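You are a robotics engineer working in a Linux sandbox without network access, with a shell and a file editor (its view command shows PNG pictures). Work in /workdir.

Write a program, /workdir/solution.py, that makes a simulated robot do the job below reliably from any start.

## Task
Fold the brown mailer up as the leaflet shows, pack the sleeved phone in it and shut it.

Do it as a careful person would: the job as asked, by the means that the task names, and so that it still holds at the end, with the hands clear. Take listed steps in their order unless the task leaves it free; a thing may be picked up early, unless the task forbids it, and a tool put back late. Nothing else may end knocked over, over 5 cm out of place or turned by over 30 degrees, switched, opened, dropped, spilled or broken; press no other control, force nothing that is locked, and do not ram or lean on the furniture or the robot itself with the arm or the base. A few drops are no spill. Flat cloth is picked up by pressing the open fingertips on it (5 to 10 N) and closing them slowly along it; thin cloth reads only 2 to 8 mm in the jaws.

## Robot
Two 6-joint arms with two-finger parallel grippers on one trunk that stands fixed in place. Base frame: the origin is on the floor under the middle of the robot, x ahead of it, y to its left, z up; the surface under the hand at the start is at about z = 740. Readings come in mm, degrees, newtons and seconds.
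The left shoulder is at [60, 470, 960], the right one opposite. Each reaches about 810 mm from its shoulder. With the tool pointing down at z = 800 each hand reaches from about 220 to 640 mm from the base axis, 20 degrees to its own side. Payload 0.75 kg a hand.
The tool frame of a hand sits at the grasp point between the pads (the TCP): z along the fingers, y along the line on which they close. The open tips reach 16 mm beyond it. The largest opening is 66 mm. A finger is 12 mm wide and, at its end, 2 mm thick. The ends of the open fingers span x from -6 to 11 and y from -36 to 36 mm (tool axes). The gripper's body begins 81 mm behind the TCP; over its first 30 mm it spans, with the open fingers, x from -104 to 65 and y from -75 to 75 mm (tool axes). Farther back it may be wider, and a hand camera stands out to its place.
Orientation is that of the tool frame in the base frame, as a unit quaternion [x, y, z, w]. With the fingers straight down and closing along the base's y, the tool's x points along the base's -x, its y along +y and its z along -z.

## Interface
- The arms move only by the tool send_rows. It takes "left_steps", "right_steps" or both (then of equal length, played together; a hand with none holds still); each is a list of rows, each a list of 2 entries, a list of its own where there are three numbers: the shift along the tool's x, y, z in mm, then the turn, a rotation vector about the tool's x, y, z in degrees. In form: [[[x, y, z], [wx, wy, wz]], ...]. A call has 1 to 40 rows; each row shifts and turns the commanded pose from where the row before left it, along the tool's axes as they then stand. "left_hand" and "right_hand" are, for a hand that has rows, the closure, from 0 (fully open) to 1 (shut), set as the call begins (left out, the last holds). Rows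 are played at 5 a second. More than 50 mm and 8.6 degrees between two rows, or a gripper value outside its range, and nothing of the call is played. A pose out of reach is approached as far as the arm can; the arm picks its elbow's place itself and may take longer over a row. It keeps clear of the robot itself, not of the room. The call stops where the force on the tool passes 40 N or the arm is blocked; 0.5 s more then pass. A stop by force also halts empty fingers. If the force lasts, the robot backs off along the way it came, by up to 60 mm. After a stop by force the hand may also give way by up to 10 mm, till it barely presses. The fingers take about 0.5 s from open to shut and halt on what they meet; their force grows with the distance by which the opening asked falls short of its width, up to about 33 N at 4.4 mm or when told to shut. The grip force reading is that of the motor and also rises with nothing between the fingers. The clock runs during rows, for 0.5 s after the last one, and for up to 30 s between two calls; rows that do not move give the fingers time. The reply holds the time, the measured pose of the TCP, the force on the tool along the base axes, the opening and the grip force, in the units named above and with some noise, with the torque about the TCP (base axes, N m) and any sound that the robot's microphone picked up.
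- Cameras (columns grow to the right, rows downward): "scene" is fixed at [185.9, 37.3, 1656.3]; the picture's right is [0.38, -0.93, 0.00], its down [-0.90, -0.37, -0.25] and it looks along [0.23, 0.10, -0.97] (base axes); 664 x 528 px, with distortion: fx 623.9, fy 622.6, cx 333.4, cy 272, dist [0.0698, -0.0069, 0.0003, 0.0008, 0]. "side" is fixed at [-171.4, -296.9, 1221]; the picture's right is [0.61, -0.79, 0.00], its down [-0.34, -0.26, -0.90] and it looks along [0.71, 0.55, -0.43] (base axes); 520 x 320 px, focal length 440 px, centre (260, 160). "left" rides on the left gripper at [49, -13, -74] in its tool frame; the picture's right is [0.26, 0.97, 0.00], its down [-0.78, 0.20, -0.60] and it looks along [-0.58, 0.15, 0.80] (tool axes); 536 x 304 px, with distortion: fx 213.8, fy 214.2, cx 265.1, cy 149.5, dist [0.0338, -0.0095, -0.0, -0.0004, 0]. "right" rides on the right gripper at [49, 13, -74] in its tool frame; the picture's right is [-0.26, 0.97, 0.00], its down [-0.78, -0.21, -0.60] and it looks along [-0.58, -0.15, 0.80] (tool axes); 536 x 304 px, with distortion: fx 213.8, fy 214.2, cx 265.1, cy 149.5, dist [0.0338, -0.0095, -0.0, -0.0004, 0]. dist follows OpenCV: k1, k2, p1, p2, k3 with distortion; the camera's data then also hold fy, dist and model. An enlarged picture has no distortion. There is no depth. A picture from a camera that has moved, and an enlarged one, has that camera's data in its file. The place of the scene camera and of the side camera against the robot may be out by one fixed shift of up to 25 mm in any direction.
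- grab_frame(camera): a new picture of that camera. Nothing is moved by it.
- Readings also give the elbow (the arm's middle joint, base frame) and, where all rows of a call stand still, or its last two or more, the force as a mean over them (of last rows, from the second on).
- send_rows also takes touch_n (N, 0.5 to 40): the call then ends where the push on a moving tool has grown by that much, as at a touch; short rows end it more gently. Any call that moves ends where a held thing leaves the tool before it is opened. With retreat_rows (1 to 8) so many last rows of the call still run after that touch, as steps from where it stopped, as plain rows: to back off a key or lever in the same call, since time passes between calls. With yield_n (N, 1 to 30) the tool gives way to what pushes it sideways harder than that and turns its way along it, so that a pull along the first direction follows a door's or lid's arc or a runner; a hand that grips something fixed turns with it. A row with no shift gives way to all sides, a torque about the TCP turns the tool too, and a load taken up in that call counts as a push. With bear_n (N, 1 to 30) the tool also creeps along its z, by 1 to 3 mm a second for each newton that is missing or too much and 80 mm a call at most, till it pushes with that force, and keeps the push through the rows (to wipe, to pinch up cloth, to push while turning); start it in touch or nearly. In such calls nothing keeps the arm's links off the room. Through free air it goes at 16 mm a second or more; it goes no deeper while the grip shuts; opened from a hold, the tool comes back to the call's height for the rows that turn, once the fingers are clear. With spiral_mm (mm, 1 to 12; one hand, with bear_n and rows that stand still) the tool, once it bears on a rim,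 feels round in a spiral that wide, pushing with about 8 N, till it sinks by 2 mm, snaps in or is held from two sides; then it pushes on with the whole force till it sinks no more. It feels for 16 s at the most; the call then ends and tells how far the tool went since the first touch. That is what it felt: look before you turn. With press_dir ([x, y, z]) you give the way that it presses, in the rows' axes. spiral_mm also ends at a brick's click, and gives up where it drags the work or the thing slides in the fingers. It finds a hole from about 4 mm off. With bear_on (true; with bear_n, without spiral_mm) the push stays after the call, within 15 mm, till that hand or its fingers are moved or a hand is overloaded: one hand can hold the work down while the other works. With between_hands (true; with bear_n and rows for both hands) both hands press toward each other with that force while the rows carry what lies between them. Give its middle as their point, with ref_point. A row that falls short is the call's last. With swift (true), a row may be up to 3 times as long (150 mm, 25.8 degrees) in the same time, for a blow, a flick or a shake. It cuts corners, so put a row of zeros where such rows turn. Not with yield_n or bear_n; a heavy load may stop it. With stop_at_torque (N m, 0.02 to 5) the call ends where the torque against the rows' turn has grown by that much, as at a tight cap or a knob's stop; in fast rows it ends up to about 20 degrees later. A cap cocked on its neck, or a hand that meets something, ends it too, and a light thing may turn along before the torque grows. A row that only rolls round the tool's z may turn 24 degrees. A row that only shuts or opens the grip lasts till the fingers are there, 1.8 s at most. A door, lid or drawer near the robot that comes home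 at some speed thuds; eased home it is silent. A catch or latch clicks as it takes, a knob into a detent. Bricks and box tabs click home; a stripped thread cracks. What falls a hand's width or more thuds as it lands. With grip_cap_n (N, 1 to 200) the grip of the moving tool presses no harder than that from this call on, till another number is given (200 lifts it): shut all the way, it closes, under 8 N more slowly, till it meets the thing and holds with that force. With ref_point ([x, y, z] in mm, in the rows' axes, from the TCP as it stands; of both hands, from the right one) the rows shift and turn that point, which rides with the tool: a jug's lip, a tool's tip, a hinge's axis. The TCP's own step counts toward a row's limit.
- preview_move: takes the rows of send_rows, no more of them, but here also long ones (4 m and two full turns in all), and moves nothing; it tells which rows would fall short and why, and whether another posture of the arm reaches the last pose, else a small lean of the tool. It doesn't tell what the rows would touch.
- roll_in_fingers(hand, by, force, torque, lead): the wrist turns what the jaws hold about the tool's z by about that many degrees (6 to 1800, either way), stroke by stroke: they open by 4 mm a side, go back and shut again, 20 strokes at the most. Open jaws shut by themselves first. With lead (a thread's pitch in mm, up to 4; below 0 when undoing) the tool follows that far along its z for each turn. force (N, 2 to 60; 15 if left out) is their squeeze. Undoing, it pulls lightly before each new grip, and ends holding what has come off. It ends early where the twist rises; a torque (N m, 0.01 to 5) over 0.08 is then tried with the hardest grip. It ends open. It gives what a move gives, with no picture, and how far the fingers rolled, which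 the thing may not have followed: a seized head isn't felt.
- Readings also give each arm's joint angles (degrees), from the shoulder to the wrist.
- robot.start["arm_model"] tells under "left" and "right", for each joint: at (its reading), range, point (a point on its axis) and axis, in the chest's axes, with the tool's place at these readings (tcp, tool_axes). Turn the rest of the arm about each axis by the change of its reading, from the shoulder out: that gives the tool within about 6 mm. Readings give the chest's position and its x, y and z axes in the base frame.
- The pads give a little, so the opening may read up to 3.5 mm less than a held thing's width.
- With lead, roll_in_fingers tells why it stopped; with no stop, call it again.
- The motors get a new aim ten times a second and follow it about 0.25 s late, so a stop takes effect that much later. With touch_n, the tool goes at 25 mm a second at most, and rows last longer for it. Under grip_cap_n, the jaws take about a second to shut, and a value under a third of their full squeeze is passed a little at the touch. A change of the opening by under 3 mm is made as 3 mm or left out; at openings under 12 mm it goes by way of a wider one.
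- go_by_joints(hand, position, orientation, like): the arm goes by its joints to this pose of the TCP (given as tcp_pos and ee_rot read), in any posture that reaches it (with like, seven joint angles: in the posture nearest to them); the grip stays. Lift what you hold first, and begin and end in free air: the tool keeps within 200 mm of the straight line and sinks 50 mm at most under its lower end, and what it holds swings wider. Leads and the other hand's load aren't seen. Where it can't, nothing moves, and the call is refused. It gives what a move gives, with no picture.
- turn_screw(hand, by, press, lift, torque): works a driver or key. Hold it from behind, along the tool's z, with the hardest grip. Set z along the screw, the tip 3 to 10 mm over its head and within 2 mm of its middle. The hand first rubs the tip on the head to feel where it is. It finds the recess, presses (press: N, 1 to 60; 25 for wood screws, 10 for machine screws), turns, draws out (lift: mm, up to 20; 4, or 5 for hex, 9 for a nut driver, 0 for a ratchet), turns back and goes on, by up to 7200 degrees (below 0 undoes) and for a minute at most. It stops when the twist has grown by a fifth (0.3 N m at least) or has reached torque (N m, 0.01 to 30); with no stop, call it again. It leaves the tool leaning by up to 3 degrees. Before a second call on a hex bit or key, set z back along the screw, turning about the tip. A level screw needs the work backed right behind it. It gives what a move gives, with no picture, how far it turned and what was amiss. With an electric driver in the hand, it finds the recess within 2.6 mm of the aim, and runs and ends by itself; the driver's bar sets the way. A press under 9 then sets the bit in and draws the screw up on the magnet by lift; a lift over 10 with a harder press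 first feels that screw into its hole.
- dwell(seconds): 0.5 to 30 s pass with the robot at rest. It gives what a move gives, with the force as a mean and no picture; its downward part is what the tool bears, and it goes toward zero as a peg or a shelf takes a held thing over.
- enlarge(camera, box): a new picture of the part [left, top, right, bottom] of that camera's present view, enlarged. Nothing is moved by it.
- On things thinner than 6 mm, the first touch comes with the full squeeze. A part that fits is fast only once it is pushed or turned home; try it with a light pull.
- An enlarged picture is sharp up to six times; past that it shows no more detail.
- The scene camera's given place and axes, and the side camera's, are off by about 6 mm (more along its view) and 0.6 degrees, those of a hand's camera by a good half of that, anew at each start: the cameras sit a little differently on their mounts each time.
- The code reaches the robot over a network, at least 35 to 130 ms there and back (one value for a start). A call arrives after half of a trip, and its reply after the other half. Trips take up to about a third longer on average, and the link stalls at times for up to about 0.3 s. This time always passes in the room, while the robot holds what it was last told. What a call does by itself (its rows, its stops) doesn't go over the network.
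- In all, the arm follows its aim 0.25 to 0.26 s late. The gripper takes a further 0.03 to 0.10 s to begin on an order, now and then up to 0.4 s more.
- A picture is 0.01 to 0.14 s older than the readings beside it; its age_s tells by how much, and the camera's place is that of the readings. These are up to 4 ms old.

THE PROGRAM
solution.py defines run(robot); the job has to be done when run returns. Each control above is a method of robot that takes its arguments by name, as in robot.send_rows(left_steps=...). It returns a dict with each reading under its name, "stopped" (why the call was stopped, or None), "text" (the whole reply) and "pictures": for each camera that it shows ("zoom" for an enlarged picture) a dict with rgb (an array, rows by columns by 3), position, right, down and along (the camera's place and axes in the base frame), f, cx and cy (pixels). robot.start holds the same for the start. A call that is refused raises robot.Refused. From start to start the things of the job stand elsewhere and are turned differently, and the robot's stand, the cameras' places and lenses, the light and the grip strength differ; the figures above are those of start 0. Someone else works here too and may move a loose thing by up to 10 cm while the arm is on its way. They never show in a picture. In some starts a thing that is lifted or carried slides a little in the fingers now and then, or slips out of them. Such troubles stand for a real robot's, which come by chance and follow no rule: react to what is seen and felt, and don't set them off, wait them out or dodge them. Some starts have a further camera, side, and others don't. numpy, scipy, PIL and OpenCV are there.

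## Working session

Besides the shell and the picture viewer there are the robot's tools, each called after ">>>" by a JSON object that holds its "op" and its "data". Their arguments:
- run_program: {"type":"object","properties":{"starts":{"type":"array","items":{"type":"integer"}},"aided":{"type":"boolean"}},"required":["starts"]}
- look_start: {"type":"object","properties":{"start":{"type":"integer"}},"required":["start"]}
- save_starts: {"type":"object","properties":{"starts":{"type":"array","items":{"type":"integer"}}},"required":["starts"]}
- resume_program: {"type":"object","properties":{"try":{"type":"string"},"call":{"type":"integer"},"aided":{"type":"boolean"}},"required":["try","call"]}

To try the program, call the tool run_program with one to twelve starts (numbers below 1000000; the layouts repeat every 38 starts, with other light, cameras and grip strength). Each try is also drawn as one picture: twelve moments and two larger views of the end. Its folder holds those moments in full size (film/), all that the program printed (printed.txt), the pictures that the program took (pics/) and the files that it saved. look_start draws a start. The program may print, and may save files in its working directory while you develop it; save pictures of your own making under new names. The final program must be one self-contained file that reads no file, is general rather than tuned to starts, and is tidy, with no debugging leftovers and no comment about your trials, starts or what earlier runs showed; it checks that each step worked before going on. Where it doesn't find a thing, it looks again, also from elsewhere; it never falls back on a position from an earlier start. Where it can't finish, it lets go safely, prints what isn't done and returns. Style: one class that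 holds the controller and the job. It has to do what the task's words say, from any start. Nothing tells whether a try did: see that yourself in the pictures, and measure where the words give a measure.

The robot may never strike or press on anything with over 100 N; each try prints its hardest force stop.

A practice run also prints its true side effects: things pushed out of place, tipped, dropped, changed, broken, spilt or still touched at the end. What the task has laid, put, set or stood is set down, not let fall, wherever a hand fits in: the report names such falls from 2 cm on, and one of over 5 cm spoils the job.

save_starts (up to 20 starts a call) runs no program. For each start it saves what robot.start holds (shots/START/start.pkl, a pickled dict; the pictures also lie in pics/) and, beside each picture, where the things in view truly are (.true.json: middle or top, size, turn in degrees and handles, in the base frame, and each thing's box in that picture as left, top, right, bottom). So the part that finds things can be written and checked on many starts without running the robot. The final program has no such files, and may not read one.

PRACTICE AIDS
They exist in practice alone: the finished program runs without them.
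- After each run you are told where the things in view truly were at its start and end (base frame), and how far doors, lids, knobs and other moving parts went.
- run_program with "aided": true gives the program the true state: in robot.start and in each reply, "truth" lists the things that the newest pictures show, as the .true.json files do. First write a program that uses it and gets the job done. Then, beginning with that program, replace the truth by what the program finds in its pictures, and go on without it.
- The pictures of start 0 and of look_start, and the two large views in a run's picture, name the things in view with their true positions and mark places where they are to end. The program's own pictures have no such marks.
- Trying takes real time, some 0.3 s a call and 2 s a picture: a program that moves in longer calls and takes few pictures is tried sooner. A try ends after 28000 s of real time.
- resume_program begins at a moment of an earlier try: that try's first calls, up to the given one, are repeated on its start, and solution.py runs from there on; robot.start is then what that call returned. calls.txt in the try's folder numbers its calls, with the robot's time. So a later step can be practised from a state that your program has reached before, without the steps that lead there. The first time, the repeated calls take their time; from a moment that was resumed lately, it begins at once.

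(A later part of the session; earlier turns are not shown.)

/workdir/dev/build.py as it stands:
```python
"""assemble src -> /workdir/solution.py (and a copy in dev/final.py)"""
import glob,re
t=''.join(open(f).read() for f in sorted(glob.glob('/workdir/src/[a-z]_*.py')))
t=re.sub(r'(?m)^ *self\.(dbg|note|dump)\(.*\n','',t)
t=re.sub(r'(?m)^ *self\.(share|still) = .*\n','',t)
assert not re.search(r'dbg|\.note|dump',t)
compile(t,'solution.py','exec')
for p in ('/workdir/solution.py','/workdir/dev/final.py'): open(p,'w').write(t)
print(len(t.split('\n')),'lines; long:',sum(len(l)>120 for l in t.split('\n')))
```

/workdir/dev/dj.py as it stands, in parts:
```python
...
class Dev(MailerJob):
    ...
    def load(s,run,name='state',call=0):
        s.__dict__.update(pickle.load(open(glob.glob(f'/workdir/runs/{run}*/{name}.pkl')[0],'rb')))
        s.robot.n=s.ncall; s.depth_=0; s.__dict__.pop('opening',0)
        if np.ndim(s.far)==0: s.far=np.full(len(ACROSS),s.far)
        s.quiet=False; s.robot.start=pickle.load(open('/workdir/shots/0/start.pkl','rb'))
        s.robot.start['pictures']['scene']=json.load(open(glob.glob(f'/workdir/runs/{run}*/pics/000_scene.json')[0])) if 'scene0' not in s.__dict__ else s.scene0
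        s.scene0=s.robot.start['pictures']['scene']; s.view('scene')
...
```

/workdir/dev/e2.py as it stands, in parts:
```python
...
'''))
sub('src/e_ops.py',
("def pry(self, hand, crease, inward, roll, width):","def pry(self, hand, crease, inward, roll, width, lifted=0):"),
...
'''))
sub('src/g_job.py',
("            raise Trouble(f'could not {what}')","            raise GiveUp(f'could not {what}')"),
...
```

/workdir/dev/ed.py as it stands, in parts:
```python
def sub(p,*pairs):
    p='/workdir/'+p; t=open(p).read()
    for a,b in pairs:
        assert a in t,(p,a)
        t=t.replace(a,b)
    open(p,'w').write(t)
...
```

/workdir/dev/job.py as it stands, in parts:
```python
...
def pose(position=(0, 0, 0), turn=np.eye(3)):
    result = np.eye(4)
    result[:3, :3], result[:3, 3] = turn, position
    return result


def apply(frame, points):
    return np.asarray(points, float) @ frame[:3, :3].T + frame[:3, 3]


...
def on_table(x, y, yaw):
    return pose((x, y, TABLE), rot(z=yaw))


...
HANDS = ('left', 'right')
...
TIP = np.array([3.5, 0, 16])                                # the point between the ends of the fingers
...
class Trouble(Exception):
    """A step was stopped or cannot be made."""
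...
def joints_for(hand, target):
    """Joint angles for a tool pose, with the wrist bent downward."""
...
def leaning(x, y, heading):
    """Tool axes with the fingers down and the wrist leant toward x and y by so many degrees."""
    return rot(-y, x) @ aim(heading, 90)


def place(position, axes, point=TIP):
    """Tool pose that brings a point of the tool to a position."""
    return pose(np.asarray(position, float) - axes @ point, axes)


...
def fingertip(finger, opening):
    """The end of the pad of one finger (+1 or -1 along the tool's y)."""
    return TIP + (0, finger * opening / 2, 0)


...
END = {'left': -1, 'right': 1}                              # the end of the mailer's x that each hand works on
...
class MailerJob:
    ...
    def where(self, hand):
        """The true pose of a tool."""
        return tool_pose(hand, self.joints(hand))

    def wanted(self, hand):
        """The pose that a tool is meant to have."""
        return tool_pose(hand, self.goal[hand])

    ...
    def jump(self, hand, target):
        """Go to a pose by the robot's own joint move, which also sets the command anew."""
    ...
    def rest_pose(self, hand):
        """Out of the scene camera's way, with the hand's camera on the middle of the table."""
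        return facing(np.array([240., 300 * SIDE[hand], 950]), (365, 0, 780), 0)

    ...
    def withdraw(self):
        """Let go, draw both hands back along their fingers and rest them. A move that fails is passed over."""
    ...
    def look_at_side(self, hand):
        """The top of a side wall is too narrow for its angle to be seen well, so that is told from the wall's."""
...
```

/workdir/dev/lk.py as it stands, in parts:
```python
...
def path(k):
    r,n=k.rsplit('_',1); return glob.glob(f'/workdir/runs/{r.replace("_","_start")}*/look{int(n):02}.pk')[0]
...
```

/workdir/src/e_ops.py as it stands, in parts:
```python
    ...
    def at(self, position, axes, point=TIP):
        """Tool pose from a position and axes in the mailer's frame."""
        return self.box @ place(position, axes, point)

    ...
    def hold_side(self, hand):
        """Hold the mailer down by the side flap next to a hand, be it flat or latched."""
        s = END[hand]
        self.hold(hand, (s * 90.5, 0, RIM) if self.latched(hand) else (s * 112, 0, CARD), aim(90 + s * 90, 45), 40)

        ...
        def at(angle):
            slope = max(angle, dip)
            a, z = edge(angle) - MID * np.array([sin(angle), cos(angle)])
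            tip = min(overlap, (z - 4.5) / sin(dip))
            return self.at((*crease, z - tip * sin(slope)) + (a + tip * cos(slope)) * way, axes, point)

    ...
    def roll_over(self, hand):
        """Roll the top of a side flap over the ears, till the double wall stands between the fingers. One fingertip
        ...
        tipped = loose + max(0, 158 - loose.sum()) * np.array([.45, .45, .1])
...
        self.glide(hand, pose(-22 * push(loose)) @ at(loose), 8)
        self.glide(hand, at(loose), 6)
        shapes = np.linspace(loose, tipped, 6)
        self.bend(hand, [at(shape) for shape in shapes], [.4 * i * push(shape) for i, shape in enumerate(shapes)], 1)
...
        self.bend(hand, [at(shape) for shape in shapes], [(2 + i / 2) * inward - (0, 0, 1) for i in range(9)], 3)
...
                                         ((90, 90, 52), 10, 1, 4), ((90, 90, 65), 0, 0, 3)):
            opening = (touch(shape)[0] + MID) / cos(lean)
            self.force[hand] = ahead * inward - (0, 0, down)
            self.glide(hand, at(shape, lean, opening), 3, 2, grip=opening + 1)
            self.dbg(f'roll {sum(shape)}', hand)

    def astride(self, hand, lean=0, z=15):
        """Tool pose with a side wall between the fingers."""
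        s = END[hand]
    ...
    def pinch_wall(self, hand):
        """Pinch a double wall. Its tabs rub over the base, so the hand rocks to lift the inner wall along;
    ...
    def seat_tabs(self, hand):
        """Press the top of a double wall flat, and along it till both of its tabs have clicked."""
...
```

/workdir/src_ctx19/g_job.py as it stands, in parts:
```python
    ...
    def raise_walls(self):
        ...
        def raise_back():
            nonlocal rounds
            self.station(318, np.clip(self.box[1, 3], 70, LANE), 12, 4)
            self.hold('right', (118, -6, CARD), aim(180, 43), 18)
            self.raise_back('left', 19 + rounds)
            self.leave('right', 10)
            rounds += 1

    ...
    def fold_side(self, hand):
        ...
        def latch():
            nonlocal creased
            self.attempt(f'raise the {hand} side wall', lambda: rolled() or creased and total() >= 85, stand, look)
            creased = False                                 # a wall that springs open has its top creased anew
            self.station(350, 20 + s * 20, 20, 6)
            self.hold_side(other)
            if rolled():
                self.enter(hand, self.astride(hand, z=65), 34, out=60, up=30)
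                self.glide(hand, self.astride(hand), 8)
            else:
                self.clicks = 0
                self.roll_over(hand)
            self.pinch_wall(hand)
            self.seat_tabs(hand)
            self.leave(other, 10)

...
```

```bash
cd /workdir/runs; cat 121_start296/printed.txt | cut -c1-200; for d in 122 123 124 125 126 127 128 129; do echo "== $d"; cat ${d}_start296/printed.txt | cut -c1-200 | head -12; done | head -90; cd /workdir; grep -l "latch the .* once more\|sprung\|did not close" runs/*/printed.txt runs/*/out.txt 2>/dev/null
```

```text
lay the blank ready: once more
lift the right side flap: once more
latch the right side wall: right hand out of reach, approached as far as the arm can
drawing the right hand back: right hand out of reach, approached as far as the arm can
Gave up: the mailer was not found. Not done: latch the side walls, pack the phone, shut the lid, put the tray back, see that the lid stays shut.
== 122
lay the blank ready: once more
The phone is packed and the mailer is shut.
== 123
time_s: 1266.6
left_tcp_pos: [365.5, 149.0, 763.7]
left_ee_rot: [0.64, 0.662, -0.272, 0.28]
left_ft_force: [-1.4, -8.1, 14.5]
left_mean force: [-1.85, -7.47, 14.34]
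left_moment: [-0.23, 0.22, 0.05]
left_opening: 40.0
left_gripper_force: 1.1
left_joint angles: [30.6, 34.6, 0.0, 119.8, 94.3, 37.5, -143.0]
left_elbow: [249.0, 358.0, 1172.9]
right_tcp_pos: [308.9, -59.9, 763.7]
right_ee_rot: [0.994, -0.049, 0.101, -0.005]
== 124
start pt [ 338.7 -111.9  208.3] err [ 0.9 -1.4 -1.7] w 65.5 g 0.1 F [ 0.8 -1.2  1. ] oF [-2.2 -1.2  1.2] {'Lfe': 83.4, 'Rinner': 41.6, 'Lbe': 84.4, 'Rtop': 34.9, 'Rfe': 83.9, 'Router': 40.6, 'tuck': 1
bend pt [102.2  -9.2  56.6] err [ 2.3 -1.2 -2.1] w 47.5 g 0.0 F [ 5.4 -3.4  1.8] oF [-1.8 -1.6 19.7] {'Rtop': 44.9, 'Rinner': 52.7, 'Router': 55.2, 'Rfe': 85.0, 'Rbe': 83.7, 'back': 80.0} [359.0, 35.0
bend pt [84.3 -9.  49.1] err [ 2.2 -1.8 -3.8] w 47.5 g 0.1 F [ 5.8 -3.7  2.8] oF [-0.4 -1.5 19.7] {'Rtop': 53.9, 'Rinner': 61.1, 'Router': 72.2, 'Rfe': 87.2, 'Rbe': 85.0, 'front': 87.1} [359.0, 35.0, 
bend pt [71.7 -9.  43.5] err [ 0.6 -2.3 -0.5] w 48.1 g 2.2 F [ 4.2 -5.5  8.6] oF [-0.1 -1.2 18.3] {'Rtop': 52.2, 'Router': 88.4, 'Rfe': 89.3, 'Rinner': 63.6, 'Rbe': 110.8} [359.0, 35.0, 741.0] -91.0 0
roll 205 pt [ 74.  -10.1  37.1] err [ 1.8 -2.1 -3.7] w 30.1 g 0.6 F [ 6.  -3.1  2.7] oF [-1.8 -2.4 20.7] {'Rtop': 59.4, 'Rinner': 73.1, 'Rfe': 88.4, 'Router': 81.6, 'Rbe': 88.1} [359.0, 35.0, 741.0] -
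roll 218 pt [69.7 -9.7 30.2] err [ 1.1 -1.7 -3.9] w 30.6 g 0.6 F [ 6.  -3.8  2.9] oF [-1.3 -3.3 20.8] {'Rtop': 61.9, 'Rinner': 75.8, 'Router': 83.6} [359.0, 35.0, 741.0] -91.0 0
roll 232 pt [67.4 -9.1 19.4] err [ 2.3 -1.  -3.7] w 30.8 g 1.5 F [ 6.8 -4.8  3.7] oF [-1.5 -2.  20.4] {'Rinner': 80.0, 'Router': 85.8, 'Rtop': 66.6} [359.0, 35.0, 741.0] -91.0 0
roll 245 pt [71.2 -8.5 13. ] err [ 1.7 -0.5 -1.3] w 25.3 g 2.0 F [ 9.4 -4.   5.1] oF [-1.3 -2.3 19.9] {'Rinner': 84.6, 'Rfe': 89.7, 'Router': 90.3, 'Rtop': 71.3, 'Rbe': 89.7} [359.0, 35.0, 741.0] -91.
DUMP rolled 628
leant pt [91.9 -8.7 13.1] err [ 2.4 -0.7 -0.9] w 11.2 g 9.2 F [ 9.5 -4.4  1.2] oF [-1.6 -2.9 18.8] {'Rinner': 112.0, 'Rtop': 68.0} [359.0, 35.0, 742.0] -91.0 0
pinched pt [92.4 -8.6 13.2] err [ 2.9 -0.6 -0.8] w 9.0 g 18.5 F [10.7 -3.7  2.2] oF [-2.4 -1.8 19.8] {} [359.0, 35.0, 742.0] -91.0 0
rocked pt [91.7 -8.2 13.6] err [ 2.4 -0.2 -2.4] w 9.0 g 19.0 F [-7.3  5.1 -3.2] oF [-1.9 -0.8 20.6] {'Rinner': 118.7, 'Rtop': 60.7} [359.0, 35.0, 741.0] -91.0 0
== 125
leant [92.1 -8.1 12.9] w 9.8 g 5.7 Fz 2.8 [90.5, 68.2, 111.7] None 0
pinched [92.3 -7.9 13.1] w 9.0 g 18.2 Fz 2.9 [90.5, 67.9, 112.1] None 0
rocked [91.4 -8.2 13.2] w 9.0 g 18.0 Fz -3.6 [90.5, 60.7, 118.8] None 0
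back [91.8 -8.  14.1] w 8.5 g 16.8 Fz 1.9 [90.5, 66.0, 113.8] None 0
pulled 12 [92.  -7.7 12.4] w 8.7 g 17.7 Fz 17.8 [90.4, 67.3, 112.6] None 0
pulled 9 [92.1 -7.8 12.3] w 8.7 g 17.3 Fz 17.7 [90.4, 68.1, 111.9] None 0
pulled 7 [92.1 -7.8 12.2] w 8.7 g 17.9 Fz 16.0 [90.4, 68.6, 111.4] None 0
pulled 5 [92.1 -7.9 12.2] w 8.7 g 17.7 Fz 16.6 [90.4, 68.9, 111.1] None 0
ce: [-1.91, 0.79, 19.21]
left_moment: [-0.06, 0.4, -0.06]
left_opening: 40.0
left_gripper_force: 0.8
== 126
leant [92.7 -8.7 13.4] w 9.4 g 6.7 Fz 2.8 [90.5, 68.4, 111.5] 0
pinched [92.5 -8.5 13.3] w 9.0 g 19.6 Fz 7.6 [90.5, 68.1, 111.9] 0
rocked [91.5 -8.4 13.6] w 8.8 g 19.0 Fz -3.2 [90.5, 60.8, 118.7] 0
back [92.2 -8.7 14.1] w 8.5 g 18.1 Fz 3.4 [90.5, 66.5, 113.4] 0
pulled 12 [92.1 -8.6 13. ] w 8.7 g 19.3 Fz 16.9 [90.4, 67.1, 112.8] 0
pulled 9 [92.1 -8.6 12.9] w 8.7 g 18.4 Fz 17.0 [90.4, 67.4, 112.6] 0
loose [ 90.5 -10.3  14.2] w 13.8 g 0.7 Fz -4.1 [89.6, 64.6, 110.1] 0
regrip [91.6 -9.5 15.5] w 8.8 g 7.0 Fz 0.1 [90.4, 65.0, 114.7] 0
pulled [ 91.9 -10.1  13.9] w 8.8 g 6.3 Fz 0.0 [90.2, 65.3, 114.5] 0
loose [ 89.8 -10.   16.1] w 14.2 g 0.5 Fz -1.1 [89.5, 62.9, 110.0] 0
regrip [91.5 -7.8 17.2] w 8.4 g 19.8 Fz 0.3 [90.4, 63.4, 116.3] 0
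pulled [91.6 -8.4 16. ] w 8.4 g 19.7 Fz -0.5 [90.4, 63.6, 116.2] 0
== 127
leant [91.7 -8.6 13.9] w 11.2 g 7.0 Fz 3.0 [90.5, 68.3, 111.5] 0
pinched [92.5 -8.6 13.4] w 9.0 g 17.5 Fz 3.3 [90.5, 67.9, 112.1] 0
rocked [91.5 -8.3 13.5] w 9.0 g 17.3 Fz -4.0 [90.5, 60.9, 118.6] 0
back [91.8 -8.  13.7] w 8.5 g 16.2 Fz 2.3 [90.5, 66.5, 113.4] 0
pulled 12 [92.1 -7.7 12.6] w 8.7 g 16.9 Fz 16.6 [90.4, 67.3, 112.7] 0
pulled 9 [92.1 -7.7 12.5] w 8.7 g 16.5 Fz 17.2 [90.4, 67.8, 112.2] 0
loose [ 89.4 -10.2  16.5] w 13.9 g 0.9 Fz -4.6 [89.5, 64.1, 109.3] 0
regrip [91.2 -9.  17.7] w 8.2 g 28.6 Fz 0.1 [90.3, 65.5, 114.4] 0
pulled [92.  -9.7  7.7] w 8.4 g 29.6 Fz 11.7 [90.5, 68.6, 111.4] 0
loose [89.7 -9.5 17.8] w 14.8 g 1.4 Fz -3.9 [89.6, 62.6, 110.9] 0
regrip [90.8 -7.9 18.4] w 9.2 g 4.0 Fz 0.0 [90.3, 63.6, 116.1] 0
pulled [92.  -9.6  3.7] w 9.3 g 5.1 Fz 7.2 [90.4, 64.0, 115.7] 0
== 128
{'Linner': -0.0, 'Lfe': 83.4, 'Ltop': 0.4, 'Lwing': 0.1, 'Louter': 0.3, 'Lbe': 84.5, 'Rinner': 24.1, 'Rtop': 0.9, 'Rfe': 83.9, 'front': 89.0, 'Rwing': 0.2, 'tuck': 16.4}
{'base': 0, 'front': 90, 'back': 77, 'lid': 0, 'tuck': 15, 'Louter': 0, 'Ltop': 0, 'Linner': 0, 'Lfe': 83, 'Lbe': 84, 'Lwing': 0, 'Router': 0, 'Rtop': 46, 'Rinner': -29, 'Rfe': 85, 'Rbe': 84, 'Rwing':
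LOOK1 0.97 [353.  42.] -90.7 e[-0.7 -2.6] 0.1 Rinner 24/24
DUMP a 568
bend pt [198.  -13.8   8.8] err [-0.8  0.2 -1.4] w 29.5 g 0.0 F [ 2.8 -3.6  3.3] oF [-2.  -0.  18.6] {'Rinner': 24.1, 'Lfe': 83.4, 'front': 89.0, 'Lbe': 84.5, 'back': 77.2, 'Rfe': 83.9, 'Rbe': 83.3} [
bend pt [185.3 -14.8   7.7] err [ 0.5 -0.6 -0.8] w 29.5 g 0.1 F [ 2.6 -3.   3.8] oF [-3.2 -1.4 18.7] {} [357.0, 39.0, 741.0] -91.0 0
bend pt [174.7 -13.5   4.9] err [ 1.5  0.1 -1.6] w 29.8 g 0.6 F [ 5.  -3.4  3.5] oF [-1.7 -1.2 18.5] {'Rtop': 1.3} [357.0, 39.0, 741.0] -91.0 0
under pt [174.7 -13.5   4.9] err [ 1.5  0.1 -1.6] w 29.8 g 0.6 F [ 5.  -3.4  3.5] oF [-1.7 -1.2 18.5] {} [357.0, 39.0, 741.0] -91.0 0
bend pt [143.  -15.   57.1] err [-0.9 -1.1 -1.3] w 29.8 g 0.7 F [ 1.5  0.  -5. ] oF [-2.3  0.1 18.4] {'Rinner': 34.7, 'Rtop': 7.2, 'Router': 38.6} [357.0, 39.0, 741.0] -91.0 0
bend pt [ 97.  -15.6  76.5] err [-0.9 -2.5 -1.3] w 29.7 g 0.1 F [ 6.2 -3.7  3. ] oF [-1.5 -1.2 18.4] {'Rfe': 88.0, 'Router': 76.5, 'Rbe': 85.5} [357.0, 39.0, 741.0] -91.0 0
bend pt [ 68.4 -14.9  62.7] err [ 0.4 -2.8 -4.4] w 29.5 g 0.1 F [ 7.4 -4.8  3.9] oF [-0.8  0.5 19.1] {'Rinner': 53.1, 'Rtop': 19.7, 'Rfe': 90.2, 'Router': 90.7, 'Rbe': 90.9} [357.0, 39.0, 741.0] -91.0
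bend pt [ 63.  -13.3  44. ] err [ 1.7 -1.8 -4. ] w 29.4 g 0.0 F [ 3.2 -1.   5.6] oF [-0.   0.3 18.1] {'Rinner': 81.4, 'Rtop': 31.3} [357.0, 39.0, 741.0] -91.0 0
== 129
bend pt [ 77.7 -14.2  61.2] err [-0.   0.4  0.7] w 28.5 g 0.1 F [-1.3  2.3 11.6] oF [-3.3  0.2 16.9] {'Rinner': 83.1, 'Rtop': 25.1, 'Rfe': 89.4, 'Router': 89.4, 'Lfe': 83.4, 'front': 87.8, 'Lbe': 84.5
bend pt [ 77.9 -14.   62. ] err [-1.8  2.4  4.9] w 28.2 g 0.1 F [-2.9  2.2 13.5] oF [-2.8 -0.4 18.3] {'Rinner': 78.0, 'Router': 90.4, 'Rbe': 91.0} [357.0, 39.0, 741.0] -91.0 0
borne (4, 23) pt [ 80.3 -14.1  59.2] err [ 2.8  0.2 -3.5] w 27.1 g 0.0 F [-1.7  3.9 21.5] oF [-1.3 -0.3 16.8] {'Rinner': 54.8, 'Rtop': 62.3, 'Rfe': 88.8, 'Router': 83.5, 'Rbe': 87.8} [357.0, 39.0, 741
borne (9, 23) pt [ 80.4 -14.2  58.8] err [ 0.1  0.1 -0.5] w 27.0 g 0.1 F [-2.   6.1 22.6] oF [-2.1 -0.6 18.7] {'Rinner': 48.1, 'Rtop': 66.2, 'back': 77.7} [357.0, 39.0, 741.0] -91.0 0
borne (10, 28) pt [ 80.  -14.   58.6] err [-0.4  0.3 -0.3] w 26.8 g 0.1 F [-0.5  5.4 24.5] oF [-0.9 -1.1 17.7] {'Rinner': 46.6, 'Rtop': 67.9} [357.0, 39.0, 741.0] -91.0 0
borne (11, 32) pt [ 79.6 -14.   58.3] err [-0.3  0.1 -0.3] w 26.6 g 0.0 F [-4.4  8.6 27.3] oF [-1.5 -0.2 17.8] {'Rinner': 45.4, 'Rtop': 69.9, 'back': 78.7} [357.0, 39.0, 741.0] -91.0 0
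held pt [ 80.6 -15.3  56.9] err [ 0.8 -1.1 -1.8] w 26.2 g 0.1 F [-1.9  5.9 28.1] oF [-2.1 -0.4 17.6] {'Rinner': 30.0, 'Rtop': 82.2, 'Router': 82.6, 'back': 82.6} [356.0, 38.0, 741.0] -91.0 0
off pt [143.8 -12.6  97.9] err [ 0.6  1.5 -3. ] w 29.5 g 0.0 F [-4.3  3.6 -3.8] oF [-1.9 -1.8 18.7] {'Rinner': 45.9, 'Rtop': 46.9, 'Rfe': 84.8, 'Router': 51.5, 'Rbe': 83.7} [356.0, 38.0, 741.0] -91.0 
runs/131_start314/printed.txt
runs/097_start67/out.txt
runs/131_start314/out.txt
```

```bash
cd /workdir/dev; cat > /tmp/e3.py <<'EOF'
from ed import *
sub('src/e_ops.py',
 ("[(2 + i / 2) * inward - (0, 0, 1) for i in range(9)]","[(2 + .4 * i) * inward - (0, 0, 1) for i in range(9)]"),
 ("""            self.dbg(f'roll {sum(shape)}', hand)
""","""            self.dbg(f'roll {sum(shape)}', hand)
            if apply(self.where(hand) - self.wanted(hand), TIP)[2] > 8:
                raise Trouble('the flap has jammed on the ears')
"""))
sub('src/g_job.py',
 ("""            creased = False                                 # a wall that springs open has its top creased anew
            self.station""","""            self.station"""),
 ("""                self.roll_over(hand)
""","""                self.roll_over(hand)
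            creased = False                                 # a wall that springs open has its top creased anew
"""))
EOF
PYTHONPATH=. python3 /tmp/e3.py; cat > ../solution.py <<'EOF'
import sys; sys.path.insert(0,'/workdir/dev')
from dj import *
class D(Dev):
    def dbg(s,tag,hand=None,cams=None):
        if tag[:4] in('roll','bend','end','rock','pres'): super().dbg(tag,hand,['scene',hand] if hand else None)
def run(robot):
    j=D(robot); j.load('131_start314','l23'); j.eps=.8
    for h in HANDS: j.jump(h,j.rest_pose(h))
    for shift in (12,0):
        j.hold_side('right')
        j.clicks=0; j.box=pose((0,shift,0))@j.box
        try:
            j.roll_over('left'); j.pinch_wall('left'); j.seat_tabs('left'); break
        except Trouble as t: print(t); j.withdraw(); j.look_at_side('left')
    j.dbg('end','right')
EOF
```

```text
(no output)
```

>>> {"op": "resume_program", "data": {"try": "131_start314", "call": 768, "aided": true}}

```text
start 314: the program ran to its end; ended at 1640 s after 64 calls; force stops 0; side effects: rb tray was pushed out of place; picture: runs/136_start314/film.png
truly, at the start (base frame, mm): brown mailer middle [381.0, 214.0, 741.0], turned 151.0 degrees; sleeved phone middle [416.0, -163.0, 756.0], turned -21.0 degrees; brown mailer inside top [379.0, 210.0, 743.0], turned 151.0 degrees; brown mailer tuck flap middle [273.0, 19.0, 741.0], turned to -0.0 degrees (shut 90.0, open 0.0); brown mailer lid middle [307.0, 82.0, 741.0], turned to -0.0 degrees (shut 90.0, open 0.0); brown mailer left lid wing middle [392.0, 32.0, 741.0], turned to 0.0 degrees (shut 90.0, open 0.0); brown mailer front wall middle [418.0, 281.0, 741.0], turned to 0.0 degrees (shut 90.0, open 0.0); brown mailer right front ear middle [319.0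, 335.0, 741.0], turned to -0.0 degrees (shut 90.0, open 0.0); brown mailer right lid wing middle [221.0, 127.0, 741.0], turned to 0.0 degrees (shut 90.0, open 0.0); blue parts tray middle [416.0, -163.0, 745.0], turned -21.0 degrees; brown mailer right outer wall middle [280.0, 270.0, 741.0], turned to 0.0 degrees (shut 90.0, open 0.0); brown mailer right wall top middle [257.0, 283.0, 741.0], turned to 0.0 degrees (shut 90.0, open 0.0); brown mailer back wall middle [344.0, 147.0, 741.0], turned to -0.0 degrees (shut 90.0, open 0.0); brown mailer right inner wall middle [235.0, 295.0, 741.0], turned to 0.0 degrees (shut 90.0, open 0.0); brown mailer left back ear middle [443.0, 93.0, 741.0], turned to 0.0 degrees (shut 90.0, open 0.0); brown mailer left front ear middle [516.0, 225.0, 741.0], turned to -0.0 degrees (shut 90.0, open 0.0)
truly, at the end (base frame, mm): brown mailer middle [353.0, 8.0, 742.0], turned -91.0 degrees; sleeved phone middle [401.0, -337.0, 756.0], turned -21.0 degrees; brown mailer inside top [357.0, 8.0, 743.0], turned -91.0 degrees; brown mailer right wall top middle [352.0, -82.0, 786.0], turned to 94.0 degrees (shut 90.0, open 0.0); brown mailer right outer wall middle [352.0, -86.0, 764.0], turned to 89.4 degrees (shut 90.0, open 0.0); brown mailer right inner wall middle [352.0, -78.0, 764.0], turned to 85.0 degrees (shut 90.0, open 0.0); brown mailer right front ear middle [320.0, -82.0, 763.0], turned to 89.4 degrees (shut 90.0, open 0.0); brown mailer right lid wing middle [406.0, -90.0, 841.0], turned to 0.1 degrees (shut 90.0, open 0.0); brown mailer front wall middle [298.0, 9.0, 764.0], turned to 89.4 degrees (shut 90.0, open 0.0); brown mailer back wall middle [407.0, 7.0, 764.0], turned to 89.4 degrees (shut 90.0, open 0.0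); brown mailer lid middle [408.0, 7.0, 839.0], turned to 0.0 degrees (shut 90.0, open 0.0); brown mailer tuck flap middle [403.0, 7.0, 910.0], turned to 16.3 degrees (shut 90.0, open 0.0); brown mailer left inner wall middle [354.0, 95.0, 764.0], turned to 85.4 degrees (shut 90.0, open 0.0); brown mailer left wall top middle [354.0, 98.0, 786.0], turned to 95.1 degrees (shut 90.0, open 0.0); brown mailer left front ear middle [322.0, 98.0, 763.0], turned to 89.4 degrees (shut 90.0, open 0.0); brown mailer left back ear middle [385.0, 98.0, 763.0], turned to 89.4 degrees (shut 90.0, open 0.0)
truly, parts that move: brown mailer tuck flap turns from 90 (shut) to 0 (open) degrees: -0 at the start, -0 to 16.3 on the way, 16.3 at the end; brown mailer lid turns from 90 (shut) to 0 (open) degrees: -0 at the start, -0 to 0.1 on the way, 0 at the end; brown mailer left lid wing turns from 90 (shut) to 0 (open) degrees: 0 at the start, 0 to 0.2 on the way, 0.2 at the end; brown mailer front wall turns from 90 (shut) to 0 (open) degrees: 0 at the start, 0 to 89.4 on the way, 89.4 at the end; brown mailer right front ear turns from 90 (shut) to 0 (open) degrees: -0 at the start, -0 to 89.4 on the way, 89.4 at the end; brown mailer right lid wing turns from 90 (shut) to 0 (open) degrees: 0 at the start, 0 to 0.1 on the way, 0.1 at the end; brown mailer right outer wall turns from 90 (shut) to 0 (open) degrees: 0 at the start, 0 to 89.4 on the way, 89.4 at the end; brown mailer right wall top turns from 90 (shut) to 0 (open) degrees: 0 at the start, 0 to 94.1 on the way, 94 at the end
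bend pt [-83.   -9.2  57.6] err [-1.3 -1.2 -1.3] w 37.1 g 0.1 F [-5.1 -3.7  2.9] oF [ 0.4 -0.9 16.5] {'Rtop': 94.0, 'Ltop': 75.9, 'Linner': 16.3, 'Router': 89.4, 'Rinner': 85.1, 'Louter': 57.3, 'Lfe': 89.2, 'Lbe': 89.0, 'back': 88.7, 'front': 89.3, 'Rbe': 89.4, 'Rfe': 89.4} [353.0, -4.0, 741.0] -91.0 0
bend pt [-73.1  -8.8  57.6] err [ 1.1 -0.7  0.2] w 37.1 g 0.1 F [-5.9 -4.5  1.3] oF [ 0.2 -0.7 17. ] {'Louter': 67.0} [353.0, -4.0, 741.0] -91.0 0
bend pt [-65.1  -9.4  55.6] err [ 2.7 -1.8  0.8] w 37.1 g 0.1 F [-4.8 -2.2  2.8] oF [ 0.4 -0.3 16.4] {'Louter': 74.5} [353.0, -4.0, 741.0] -91.0 0
bend pt [-57.1  -8.2  53. ] err [ 4.9 -1.6  2. ] w 37.1 g 0.2 F [-5.6 -2.6  3.2] oF [-1.  -1.1 16.1] {'Ltop': 77.3, 'Louter': 80.5} [353.0, -4.0, 741.0] -91.0 0
roll 205 pt [-56.1  -7.9  42.3] err [4.5 0.2 4.9] w 37.2 g 0.4 F [-7.5 -3.9  9.3] oF [-0.9 -1.7 16.9] {'Ltop': 81.4, 'Linner': 35.3, 'Louter': 77.3, 'Lfe': 90.2, 'Lbe': 90.0} [353.0, -4.0, 741.0] -91.0 0
roll 218 pt [-57.6  -7.8  37.4] err [5.3 0.3 6.3] w 33.7 g 1.9 F [-2.7 -3.2  9.4] oF [-0.9 -0.4 17. ] {'Ltop': 64.6, 'Linner': 63.8, 'Louter': 80.2} [353.0, -4.0, 741.0] -91.0 0
roll 232 pt [-65.4 -10.4  20.2] err [-0.6 -2.3 -1.8] w 30.9 g 0.9 F [-3.9 -3.4  2.2] oF [-0.8 -0.6 17.2] {'Lfe': 89.3, 'Louter': 88.3, 'Ltop': 84.5, 'Linner': 78.7} [353.0, -4.0, 741.0] -91.0 0
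roll 245 pt [-66.3 -10.   15.3] err [ 2.6 -2.   0.8] w 26.5 g 1.9 F [-3.4 -3.6  4.2] oF [-1.2  0.  16.3] {'Linner': 77.6, 'Ltop': 86.2} [351.0, -2.0, 741.0] -92.0 0
rocked pt [-90.3  -8.1  15.3] err [-1.  -0.1 -0.7] w 8.6 g 13.8 F [ 6.4  4.1 -4. ] oF [0.  0.5 2. ] {'Linner': 107.2, 'Louter': 89.8, 'Ltop': 73.1} [354.0, 7.0, 751.0] -91.0 6
HEARD click, click
pressed pt [-89.1  -5.6  48.2] err [-2.4 -0.7 -1.1] w 0.0 g 25.7 F [ 1.4  1.8 24.5] oF [ 0.4 -0.4  0.7] {'Ltop': 95.2, 'Linner': 85.4} [354.0, 6.0, 747.0] -90.0 4
end pt [110.6  -5.1  25.8] err [  8.5  -6.  -20.7] w 39.9 g 0.0 F [ 0.3 -0.5  0.3] oF [-1.2 -0.2  2.1] {'tuck': 16.3} [353.0, 8.0, 742.0] -91.0 0
```

```bash
cd /workdir/runs; cut -c1-210 136_start314/printed.txt
```

```text
bend pt [-83.   -9.2  57.6] err [-1.3 -1.2 -1.3] w 37.1 g 0.1 F [-5.1 -3.7  2.9] oF [ 0.4 -0.9 16.5] {'Rtop': 94.0, 'Ltop': 75.9, 'Linner': 16.3, 'Router': 89.4, 'Rinner': 85.1, 'Louter': 57.3, 'Lfe': 89.2, 'Lb
bend pt [-73.1  -8.8  57.6] err [ 1.1 -0.7  0.2] w 37.1 g 0.1 F [-5.9 -4.5  1.3] oF [ 0.2 -0.7 17. ] {'Louter': 67.0} [353.0, -4.0, 741.0] -91.0 0
bend pt [-65.1  -9.4  55.6] err [ 2.7 -1.8  0.8] w 37.1 g 0.1 F [-4.8 -2.2  2.8] oF [ 0.4 -0.3 16.4] {'Louter': 74.5} [353.0, -4.0, 741.0] -91.0 0
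bend pt [-57.1  -8.2  53. ] err [ 4.9 -1.6  2. ] w 37.1 g 0.2 F [-5.6 -2.6  3.2] oF [-1.  -1.1 16.1] {'Ltop': 77.3, 'Louter': 80.5} [353.0, -4.0, 741.0] -91.0 0
roll 205 pt [-56.1  -7.9  42.3] err [4.5 0.2 4.9] w 37.2 g 0.4 F [-7.5 -3.9  9.3] oF [-0.9 -1.7 16.9] {'Ltop': 81.4, 'Linner': 35.3, 'Louter': 77.3, 'Lfe': 90.2, 'Lbe': 90.0} [353.0, -4.0, 741.0] -91.0 0
roll 218 pt [-57.6  -7.8  37.4] err [5.3 0.3 6.3] w 33.7 g 1.9 F [-2.7 -3.2  9.4] oF [-0.9 -0.4 17. ] {'Ltop': 64.6, 'Linner': 63.8, 'Louter': 80.2} [353.0, -4.0, 741.0] -91.0 0
roll 232 pt [-65.4 -10.4  20.2] err [-0.6 -2.3 -1.8] w 30.9 g 0.9 F [-3.9 -3.4  2.2] oF [-0.8 -0.6 17.2] {'Lfe': 89.3, 'Louter': 88.3, 'Ltop': 84.5, 'Linner': 78.7} [353.0, -4.0, 741.0] -91.0 0
roll 245 pt [-66.3 -10.   15.3] err [ 2.6 -2.   0.8] w 26.5 g 1.9 F [-3.4 -3.6  4.2] oF [-1.2  0.  16.3] {'Linner': 77.6, 'Ltop': 86.2} [351.0, -2.0, 741.0] -92.0 0
rocked pt [-90.3  -8.1  15.3] err [-1.  -0.1 -0.7] w 8.6 g 13.8 F [ 6.4  4.1 -4. ] oF [0.  0.5 2. ] {'Linner': 107.2, 'Louter': 89.8, 'Ltop': 73.1} [354.0, 7.0, 751.0] -91.0 6
HEARD click, click
pressed pt [-89.1  -5.6  48.2] err [-2.4 -0.7 -1.1] w 0.0 g 25.7 F [ 1.4  1.8 24.5] oF [ 0.4 -0.4  0.7] {'Ltop': 95.2, 'Linner': 85.4} [354.0, 6.0, 747.0] -90.0 4
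end pt [110.6  -5.1  25.8] err [  8.5  -6.  -20.7] w 39.9 g 0.0 F [ 0.3 -0.5  0.3] oF [-1.2 -0.2  2.1] {'tuck': 16.3} [353.0, 8.0, 742.0] -91.0 0
```

```bash
cd /workdir/dev; time python3 t4.py 2 "[33,5]" 2>&1 | tail -8; python3 build.py; wc ../solution.py; sed -n '/def roll_over/,/def astride/p' ../solution.py
```

```text
Traceback (most recent call last):
  File "/workdir/dev/t4.py", line 54, in <module>
    rng=np.random.default_rng(i); j=D(rng,FARS[LAY[i%len(LAY)]][1])
                                          ~~~~^^^^^^^^^^^^^^^^^
KeyError: 5
1903 lines; long: 0
 1902 11831 95125 ../solution.py
    def roll_over(self, hand):
        """Roll the top of a side flap over the ears, till the double wall stands between the fingers. One fingertip
        tips the flap over, and the other stands the wall upright before the flap goes down, lest it land on the ears.
        A shape of the flap is the angles of its three creases."""
        def touch(shape):
            total = sum(shape)
            lengths = (WALL, TOP, np.interp(total, (215, 245), (27, 36)))
            return span(lengths, shape) - MID * np.array([sin(total), cos(total)])

        def at(shape, lean=24, opening=37):
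            a, z = touch(shape)
            return self.at((s * (HALF_LENGTH - a), -8, z), leaning(s * lean, -7, -90), fingertip(inner, opening))

        def push(shape):
            return sin(sum(shape)) * inward + (0, 0, cos(sum(shape)))

        s = END[hand]
        inward, inner = self.along((-s, 0, 0)), -s * np.sign(leaning(0, 0, -90)[0, 1])
        loose = np.array([self.angle[name] for name in SIDE_FLAP[hand]])
        tipped = loose + max(0, 158 - loose.sum()) * np.array([.45, .45, .1])
        self.contact[hand] = fingertip(inner, 37)
        self.enter(hand, pose(-22 * inward + (0, 0, 30)) @ at(loose), 37, out=30, up=40)
        self.glide(hand, pose(-22 * push(loose)) @ at(loose), 8)
        self.glide(hand, at(loose), 6)
        shapes = np.linspace(loose, tipped, 6)
        self.bend(hand, [at(shape) for shape in shapes], [.4 * i * push(shape) for i, shape in enumerate(shapes)], 1)
        shapes = np.linspace(tipped, (90, 67, 21), 10)[1:]
        self.bend(hand, [at(shape) for shape in shapes], [(2 + .4 * i) * inward - (0, 0, 1) for i in range(9)], 3)
        for shape, lean, ahead, down in (((90, 85, 30), 20, 4, 4), ((90, 88, 40), 16, 2, 4),
                                         ((90, 90, 52), 10, 1, 4), ((90, 90, 65), 0, 0, 3)):
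            opening = (touch(shape)[0] + MID) / cos(lean)
            self.force[hand] = ahead * inward - (0, 0, down)
            self.glide(hand, at(shape, lean, opening), 3, 2, grip=opening + 1)
            if apply(self.where(hand) - self.wanted(hand), TIP)[2] > 8:
                raise Trouble('the flap has jammed on the ears')

    def astride(self, hand, lean=0, z=15):
real	0m13.863s
user	0m13.942s
sys	0m0.075s
```

```bash
cd /workdir/dev; cat > /tmp/q.py <<'EOF'
import sys; sys.path.insert(0,'/workdir/dev')
from dj import *
for lean in (22,24):
 for hand,y0 in (('left',0),('left',-20),('left',20),('right',40),('right',20),('right',60)):
  s=END[hand]; inner=-s*np.sign(leaning(0,0,-90)[0,1]); o=[]
  for x0 in (330,370):
   for yaw in (-96,-84):
    box=on_table(x0,y0,yaw)
    for p in ((s*(106+52),-8,133),(s*106,-8,63)):
        o.append(joints_for(hand,box@place(p,leaning(s*lean,-7,-90),fingertip(inner,37)))[4:].round().astype(int).tolist())
  print(lean,hand,y0,o)
EOF
python3 /tmp/q.py
```

```text
22 left 0 [[36, -165], [25, -165], [29, -140], [18, -138], [40, -168], [29, -167], [32, -146], [22, -145]]
22 left -20 [[36, -161], [26, -160], [29, -135], [19, -133], [40, -165], [30, -163], [32, -142], [23, -140]]
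22 left 20 [[36, -169], [25, -170], [29, -144], [17, -144], [40, -172], [29, -172], [32, -150], [21, -150]]
22 right 40 [[30, -132], [21, -128], [36, -158], [27, -156], [32, -138], [24, -135], [40, -161], [31, -159]]
22 right 20 [[29, -135], [19, -133], [36, -161], [26, -160], [32, -142], [23, -140], [40, -165], [30, -163]]
22 right 60 [[31, -128], [22, -124], [37, -154], [28, -152], [33, -135], [26, -131], [40, -158], [32, -155]]
24 left 0 [[35, -169], [24, -172], [27, -144], [16, -146], [39, -172], [28, -173], [30, -151], [20, -151]]
24 left -20 [[35, -166], [25, -167], [27, -140], [17, -140], [39, -168], [29, -168], [30, -146], [21, -146]]
24 left 20 [[36, -173], [24, -177], [27, -149], [15, -153], [39, -176], [28, -177], [30, -155], [19, -157]]
24 right 40 [[27, -136], [18, -134], [35, -162], [25, -162], [30, -142], [22, -140], [39, -165], [30, -164]]
24 right 20 [[27, -140], [17, -140], [35, -166], [25, -167], [30, -146], [21, -146], [39, -168], [29, -168]]
24 right 60 [[28, -132], [20, -129], [35, -158], [26, -157], [31, -138], [23, -136], [39, -161], [31, -160]]
```

```bash
cd /workdir/dev; cat > /tmp/e4.py <<'EOF'
from ed import *
sub('src/e_ops.py',("def at(shape, lean=24, opening=37):","def at(shape, lean=22, opening=37):"))
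EOF
PYTHONPATH=. python3 /tmp/e4.py; python3 t4.py 2 "[33]" 2>&1 | tail -4 | cut -c1-200; python3 build.py; cp final.py final_137.py
```

```text
lower the lid                    body 14 r:tuck | tab 70 l: | slab 85 l: | leaf 111 r: | lee 19 l:j5 | hands 43 l: t 38
shut the lid                     body 8 l:lid | tab 71 l: | slab 47 r: | leaf 70 l: | lee 20 r:j5 | hands 14 r: t 21
slide the mailer aside           body 30 l: | tab 128 l: | slab 128 l: | leaf 98 l: | lee 22 l:j2 | hands 99 l: t 14
slide the tray back              body 30 r: | tab 83 r: | slab 98 r: | leaf 111 r: | lee 12 r:j5 | hands 99 r: t 15
1903 lines; long: 0
```

>>> {"op": "run_program", "data": {"starts": [315,316,317,318,319,320,321,322,323,324,325,326]}}

```text
start 315: the program ran to its end; ended at 2147 s after 1076 calls; force stops 2, the hardest at 40 N; side effects: none; picture: runs/137_start315/film.png
truly, at the start (base frame, mm): brown mailer middle [364.0, 196.0, 741.0], turned 172.0 degrees; sleeved phone middle [343.0, -150.0, 756.0], turned -74.0 degrees; brown mailer inside top [363.0, 192.0, 743.0], turned 172.0 degrees; brown mailer left front ear middle [486.0, 255.0, 741.0], turned to -0.0 degrees (shut 90.0, open 0.0); brown mailer front wall middle [375.0, 272.0, 741.0], turned to 0.0 degrees (shut 90.0, open 0.0); brown mailer tuck flap middle [332.0, -24.0, 741.0], turned to -0.0 degrees (shut 90.0, open 0.0); brown mailer left outer wall middle [479.0, 180.0, 741.0], turned to 0.0 degrees (shut 90.0, open 0.0); brown mailer left wall top middle [504.0, 176.0, 741.0], turned to 0.0 degrees (shut 90.0, open 0.0); blue parts tray middle [343.0, -150.0, 745.0], turned -74.0 degrees; brown mailer lid middle [342.0, 47.0, 741.0], turned to -0.0 degrees (shut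 90.0, open 0.0); brown mailer left inner wall middle [529.0, 173.0, 741.0], turned to 0.0 degrees (shut 90.0, open 0.0); brown mailer left lid wing middle [439.0, 31.0, 741.0], turned to 0.0 degrees (shut 90.0, open 0.0); brown mailer right front ear middle [263.0, 287.0, 741.0], turned to -0.0 degrees (shut 90.0, open 0.0); brown mailer right lid wing middle [245.0, 59.0, 741.0], turned to 0.0 degrees (shut 90.0, open 0.0); brown mailer left back ear middle [465.0, 106.0, 741.0], turned to 0.0 degrees (shut 90.0, open 0.0); brown mailer back wall middle [353.0, 121.0, 741.0], turned to -0.0 degrees (shut 90.0, open 0.0)
truly, at the end (base frame, mm): brown mailer middle [368.0, 94.0, 741.0], turned -89.0 degrees; sleeved phone middle [377.0, 94.0, 755.0], turned 0.0 degrees; brown mailer inside top [372.0, 94.0, 743.0], turned -89.0 degrees; brown mailer left wall top middle [367.0, 184.0, 786.0], turned to 93.5 degrees (shut 90.0, open 0.0); brown mailer left front ear middle [336.0, 184.0, 763.0], turned to 89.4 degrees (shut 90.0, open 0.0); brown mailer left outer wall middle [367.0, 188.0, 764.0], turned to 89.4 degrees (shut 90.0, open 0.0); brown mailer left lid wing middle [367.0, 174.0, 768.0], turned to 96.2 degrees (shut 90.0, open 0.0); brown mailer left inner wall middle [367.0, 180.0, 764.0], turned to 85.6 degrees (shut 90.0, open 0.0); brown mailer left back ear middle [398.0, 185.0, 762.0], turned to 89.5 degrees (shut 90.0, open 0.0); blue parts tray middle [344.0, -146.0, 745.0], turned -75.0 degrees; brown mailer front wall middle [314.0, 93.0, 764.0], turned to 89.3 degrees (shut 90.0, open 0.0); brown mailer tuck flap middle [317.0, 93.0, 763.0], turned to 87.9 degrees (shut 90.0, open 0.0); brown mailer lid middle [369.0, 94.0, 784.0], turned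 to 91.5 degrees (shut 90.0, open 0.0); brown mailer back wall middle [422.0, 95.0, 764.0], turned to 91.1 degrees (shut 90.0, open 0.0); brown mailer right wall top middle [370.0, 4.0, 786.0], turned to 94.6 degrees (shut 90.0, open 0.0); brown mailer right lid wing middle [369.0, 12.0, 768.0], turned to 91.2 degrees (shut 90.0, open 0.0)
truly, parts that move: brown mailer left front ear turns from 90 (shut) to 0 (open) degrees: -0 at the start, -55.1 to 151.4 on the way, 89.4 at the end; brown mailer front wall turns from 90 (shut) to 0 (open) degrees: 0 at the start, 0 to 153.3 on the way, 89.3 at the end; brown mailer tuck flap turns from 90 (shut) to 0 (open) degrees: -0 at the start, -0 to 111.5 on the way, 87.9 at the end; brown mailer left outer wall turns from 90 (shut) to 0 (open) degrees: 0 at the start, -0.8 to 90.6 on the way, 89.4 at the end; brown mailer left wall top turns from 90 (shut) to 0 (open) degrees: 0 at the start, -2.6 to 98.7 on the way, 93.5 at the end; brown mailer lid turns from 90 (shut) to 0 (open) degrees: -0 at the start, -4.4 to 91.5 on the way, 91.5 at the end; brown mailer left inner wall turns from 90 (shut) to 0 (open) degrees: 0 at the start, 0 to 108.1 on the way, 85.6 at the end; brown mailer left lid wing turns from 90 (shut) to 0 (open) degrees: 0 at the start, 0 to 161.4 on the way, 96.2 at the end
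lay the blank ready: once more
lay the blank ready: once more
lay the blank ready: once more
lift the front wall: stopped in row 11 (right hand): the force on the tool passed its limit at 40 N (the readings are from after the stop); the commanded pose is now the measured one
raise the front wall: stopped in row 4 (left hand): the force on the tool passed its limit at 40 N (the readings are from after the stop); the commanded pose is now the measured one
raise the front wall: once more
The phone is packed and the mailer is shut.

start 316: the program ran to its end; ended at 1587 s after 846 calls; force stops 3, the hardest at 40 N; side effects: rb tray was pushed out of place; picture: runs/137_start316/film.png
truly, at the start (base frame, mm): brown mailer middle [338.0, 155.0, 741.0], turned -116.0 degrees; sleeved phone middle [385.0, -94.0, 756.0], turned -112.0 degrees; brown mailer inside top [341.0, 153.0, 743.0], turned -116.0 degrees; blue parts tray middle [385.0, -94.0, 745.0], turned -112.0 degrees; brown mailer right back ear middle [355.0, 20.0, 741.0], turned to 0.0 degrees (shut 90.0, open 0.0); brown mailer right lid wing middle [432.0, -1.0, 741.0], turned to 0.0 degrees (shut 90.0, open 0.0); brown mailer right inner wall middle [263.0, 5.0, 741.0], turned to 0.0 degrees (shut 90.0, open 0.0); brown mailer right wall top middle [275.0, 28.0, 741.0], turned to 0.0 degrees (shut 90.0, open 0.0); brown mailer right outer wall middle [286.0, 51.0, 741.0], turned to 0.0 degrees (shut 90.0, open 0.0); brown mailer back wall middle [406.0, 120.0, 741.0], turned to -0.0 degrees (shut 90.0, open 0.0); brown mailer lid middle [473.0, 87.0, 741.0], turned to -0.0 degrees (shut 90.0, open 0.0); brown mailer left inner wall middle [412.0, 304.0, 741.0], turned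 to 0.0 degrees (shut 90.0, open 0.0); brown mailer left wall top middle [401.0, 282.0, 741.0], turned to 0.0 degrees (shut 90.0, open 0.0); brown mailer right front ear middle [220.0, 87.0, 741.0], turned to -0.0 degrees (shut 90.0, open 0.0); brown mailer left outer wall middle [390.0, 259.0, 741.0], turned to 0.0 degrees (shut 90.0, open 0.0); brown mailer left front ear middle [321.0, 289.0, 741.0], turned to -0.0 degrees (shut 90.0, open 0.0)
truly, at the end (base frame, mm): brown mailer middle [358.0, 40.0, 741.0], turned -90.0 degrees; sleeved phone middle [388.0, -319.0, 756.0], turned -112.0 degrees; brown mailer inside top [362.0, 40.0, 743.0], turned -90.0 degrees; blue parts tray middle [388.0, -319.0, 745.0], turned -112.0 degrees; brown mailer left inner wall middle [358.0, 207.0, 742.0], turned to 0.0 degrees (shut 90.0, open 0.0); brown mailer left front ear middle [318.0, 131.0, 769.0], turned to 85.9 degrees (shut 90.0, open 0.0); brown mailer left wall top middle [358.0, 182.0, 742.0], turned to 0.9 degrees (shut 90.0, open 0.0); brown mailer left outer wall middle [358.0, 156.0, 741.0], turned to -0.0 degrees (shut 90.0, open 0.0); brown mailer left lid wing middle [445.0, 138.0, 835.0], turned to 0.1 degrees (shut 90.0, open 0.0); brown mailer left back ear middle [397.0, 132.0, 769.0], turned to 85.0 degrees (shut 90.0, open 0.0); brown mailer right wall top middle [359.0, -74.0, 784.0], turned to 57.1 degrees (shut 90.0, open 0.0); brown mailer right inner wall middle [359.0, -58.0, 803.0], turned to 16.4 degrees (shut 90.0, open 0.0); brown mailer right front ear middle [319.0, -50.0, 769.0], turned to 90.1 degrees (shut 90.0, open 0.0); brown mailer right outer wall middle [359.0, -65.0, 761.0], turned to 60.0 degrees (shut 90.0, open 0.0); brown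 mailer front wall middle [297.0, 40.0, 762.0], turned to 69.6 degrees (shut 90.0, open 0.0); brown mailer right lid wing middle [446.0, -57.0, 835.0], turned to 0.1 degrees (shut 90.0, open 0.0)
truly, parts that move: brown mailer right back ear turns from 90 (shut) to 0 (open) degrees: 0 at the start, -41.2 to 149.6 on the way, 87.6 at the end; brown mailer right lid wing turns from 90 (shut) to 0 (open) degrees: 0 at the start, 0 to 0.3 on the way, 0.1 at the end; brown mailer right inner wall turns from 90 (shut) to 0 (open) degrees: 0 at the start, 0 to 32.8 on the way, 16.4 at the end; brown mailer right wall top turns from 90 (shut) to 0 (open) degrees: 0 at the start, -0.6 to 97.5 on the way, 57.1 at the end; brown mailer right outer wall turns from 90 (shut) to 0 (open) degrees: 0 at the start, -0.3 to 105.4 on the way, 60 at the end; brown mailer back wall turns from 90 (shut) to 0 (open) degrees: -0 at the start, -0.1 to 151.3 on the way, 70.5 at the end; brown mailer lid turns from 90 (shut) to 0 (open) degrees: -0 at the start, -0.3 to 13.2 on the way, 0.2 at the end; brown mailer left inner wall turns from 90 (shut) to 0 (open) degrees: 0 at the start, 0 to 0.1 on the way, 0 at the end
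lay the blank ready: once more
lay the blank ready: once more
latch the right side wall: stopped in row 5 (right hand): the force on the tool passed its limit at 40 N (the readings are from after the stop); the commanded pose is now the measured one
latch the right side wall: once more
latch the right side wall: stopped in row 5 (right hand): the force on the tool passed its limit at 40 N (the readings are from after the stop); the commanded pose is now the measured one
latch the right side wall: once more
latch the right side wall: stopped in row 5 (right hand): the force on the tool passed its limit at 40 N (the readings are from after the stop); the commanded pose is now the measured one
latch the right side wall: once more
latch the right side wall: the flap has jammed on the ears
latch the right side wall: once more
latch the right side wall: the flap has jammed on the ears
latch the right side wall: once more
latch the right side wall: the flap has jammed on the ears
latch the right side wall: once more
latch the right side wall: the flap has jammed on the ears
latch the right side wall: once more
latch the right side wall: the flap has jammed on the ears
Gave up: could not latch the right side wall. Not done: latch the side walls, pack the phone, shut the lid, put the tray back, see that the lid stays shut.

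start 317: the program ran to its end; ended at 1630 s after 843 calls; force stops 2, the hardest at 40 N; side effects: rb tray was pushed out of place; picture: runs/137_start317/film.png
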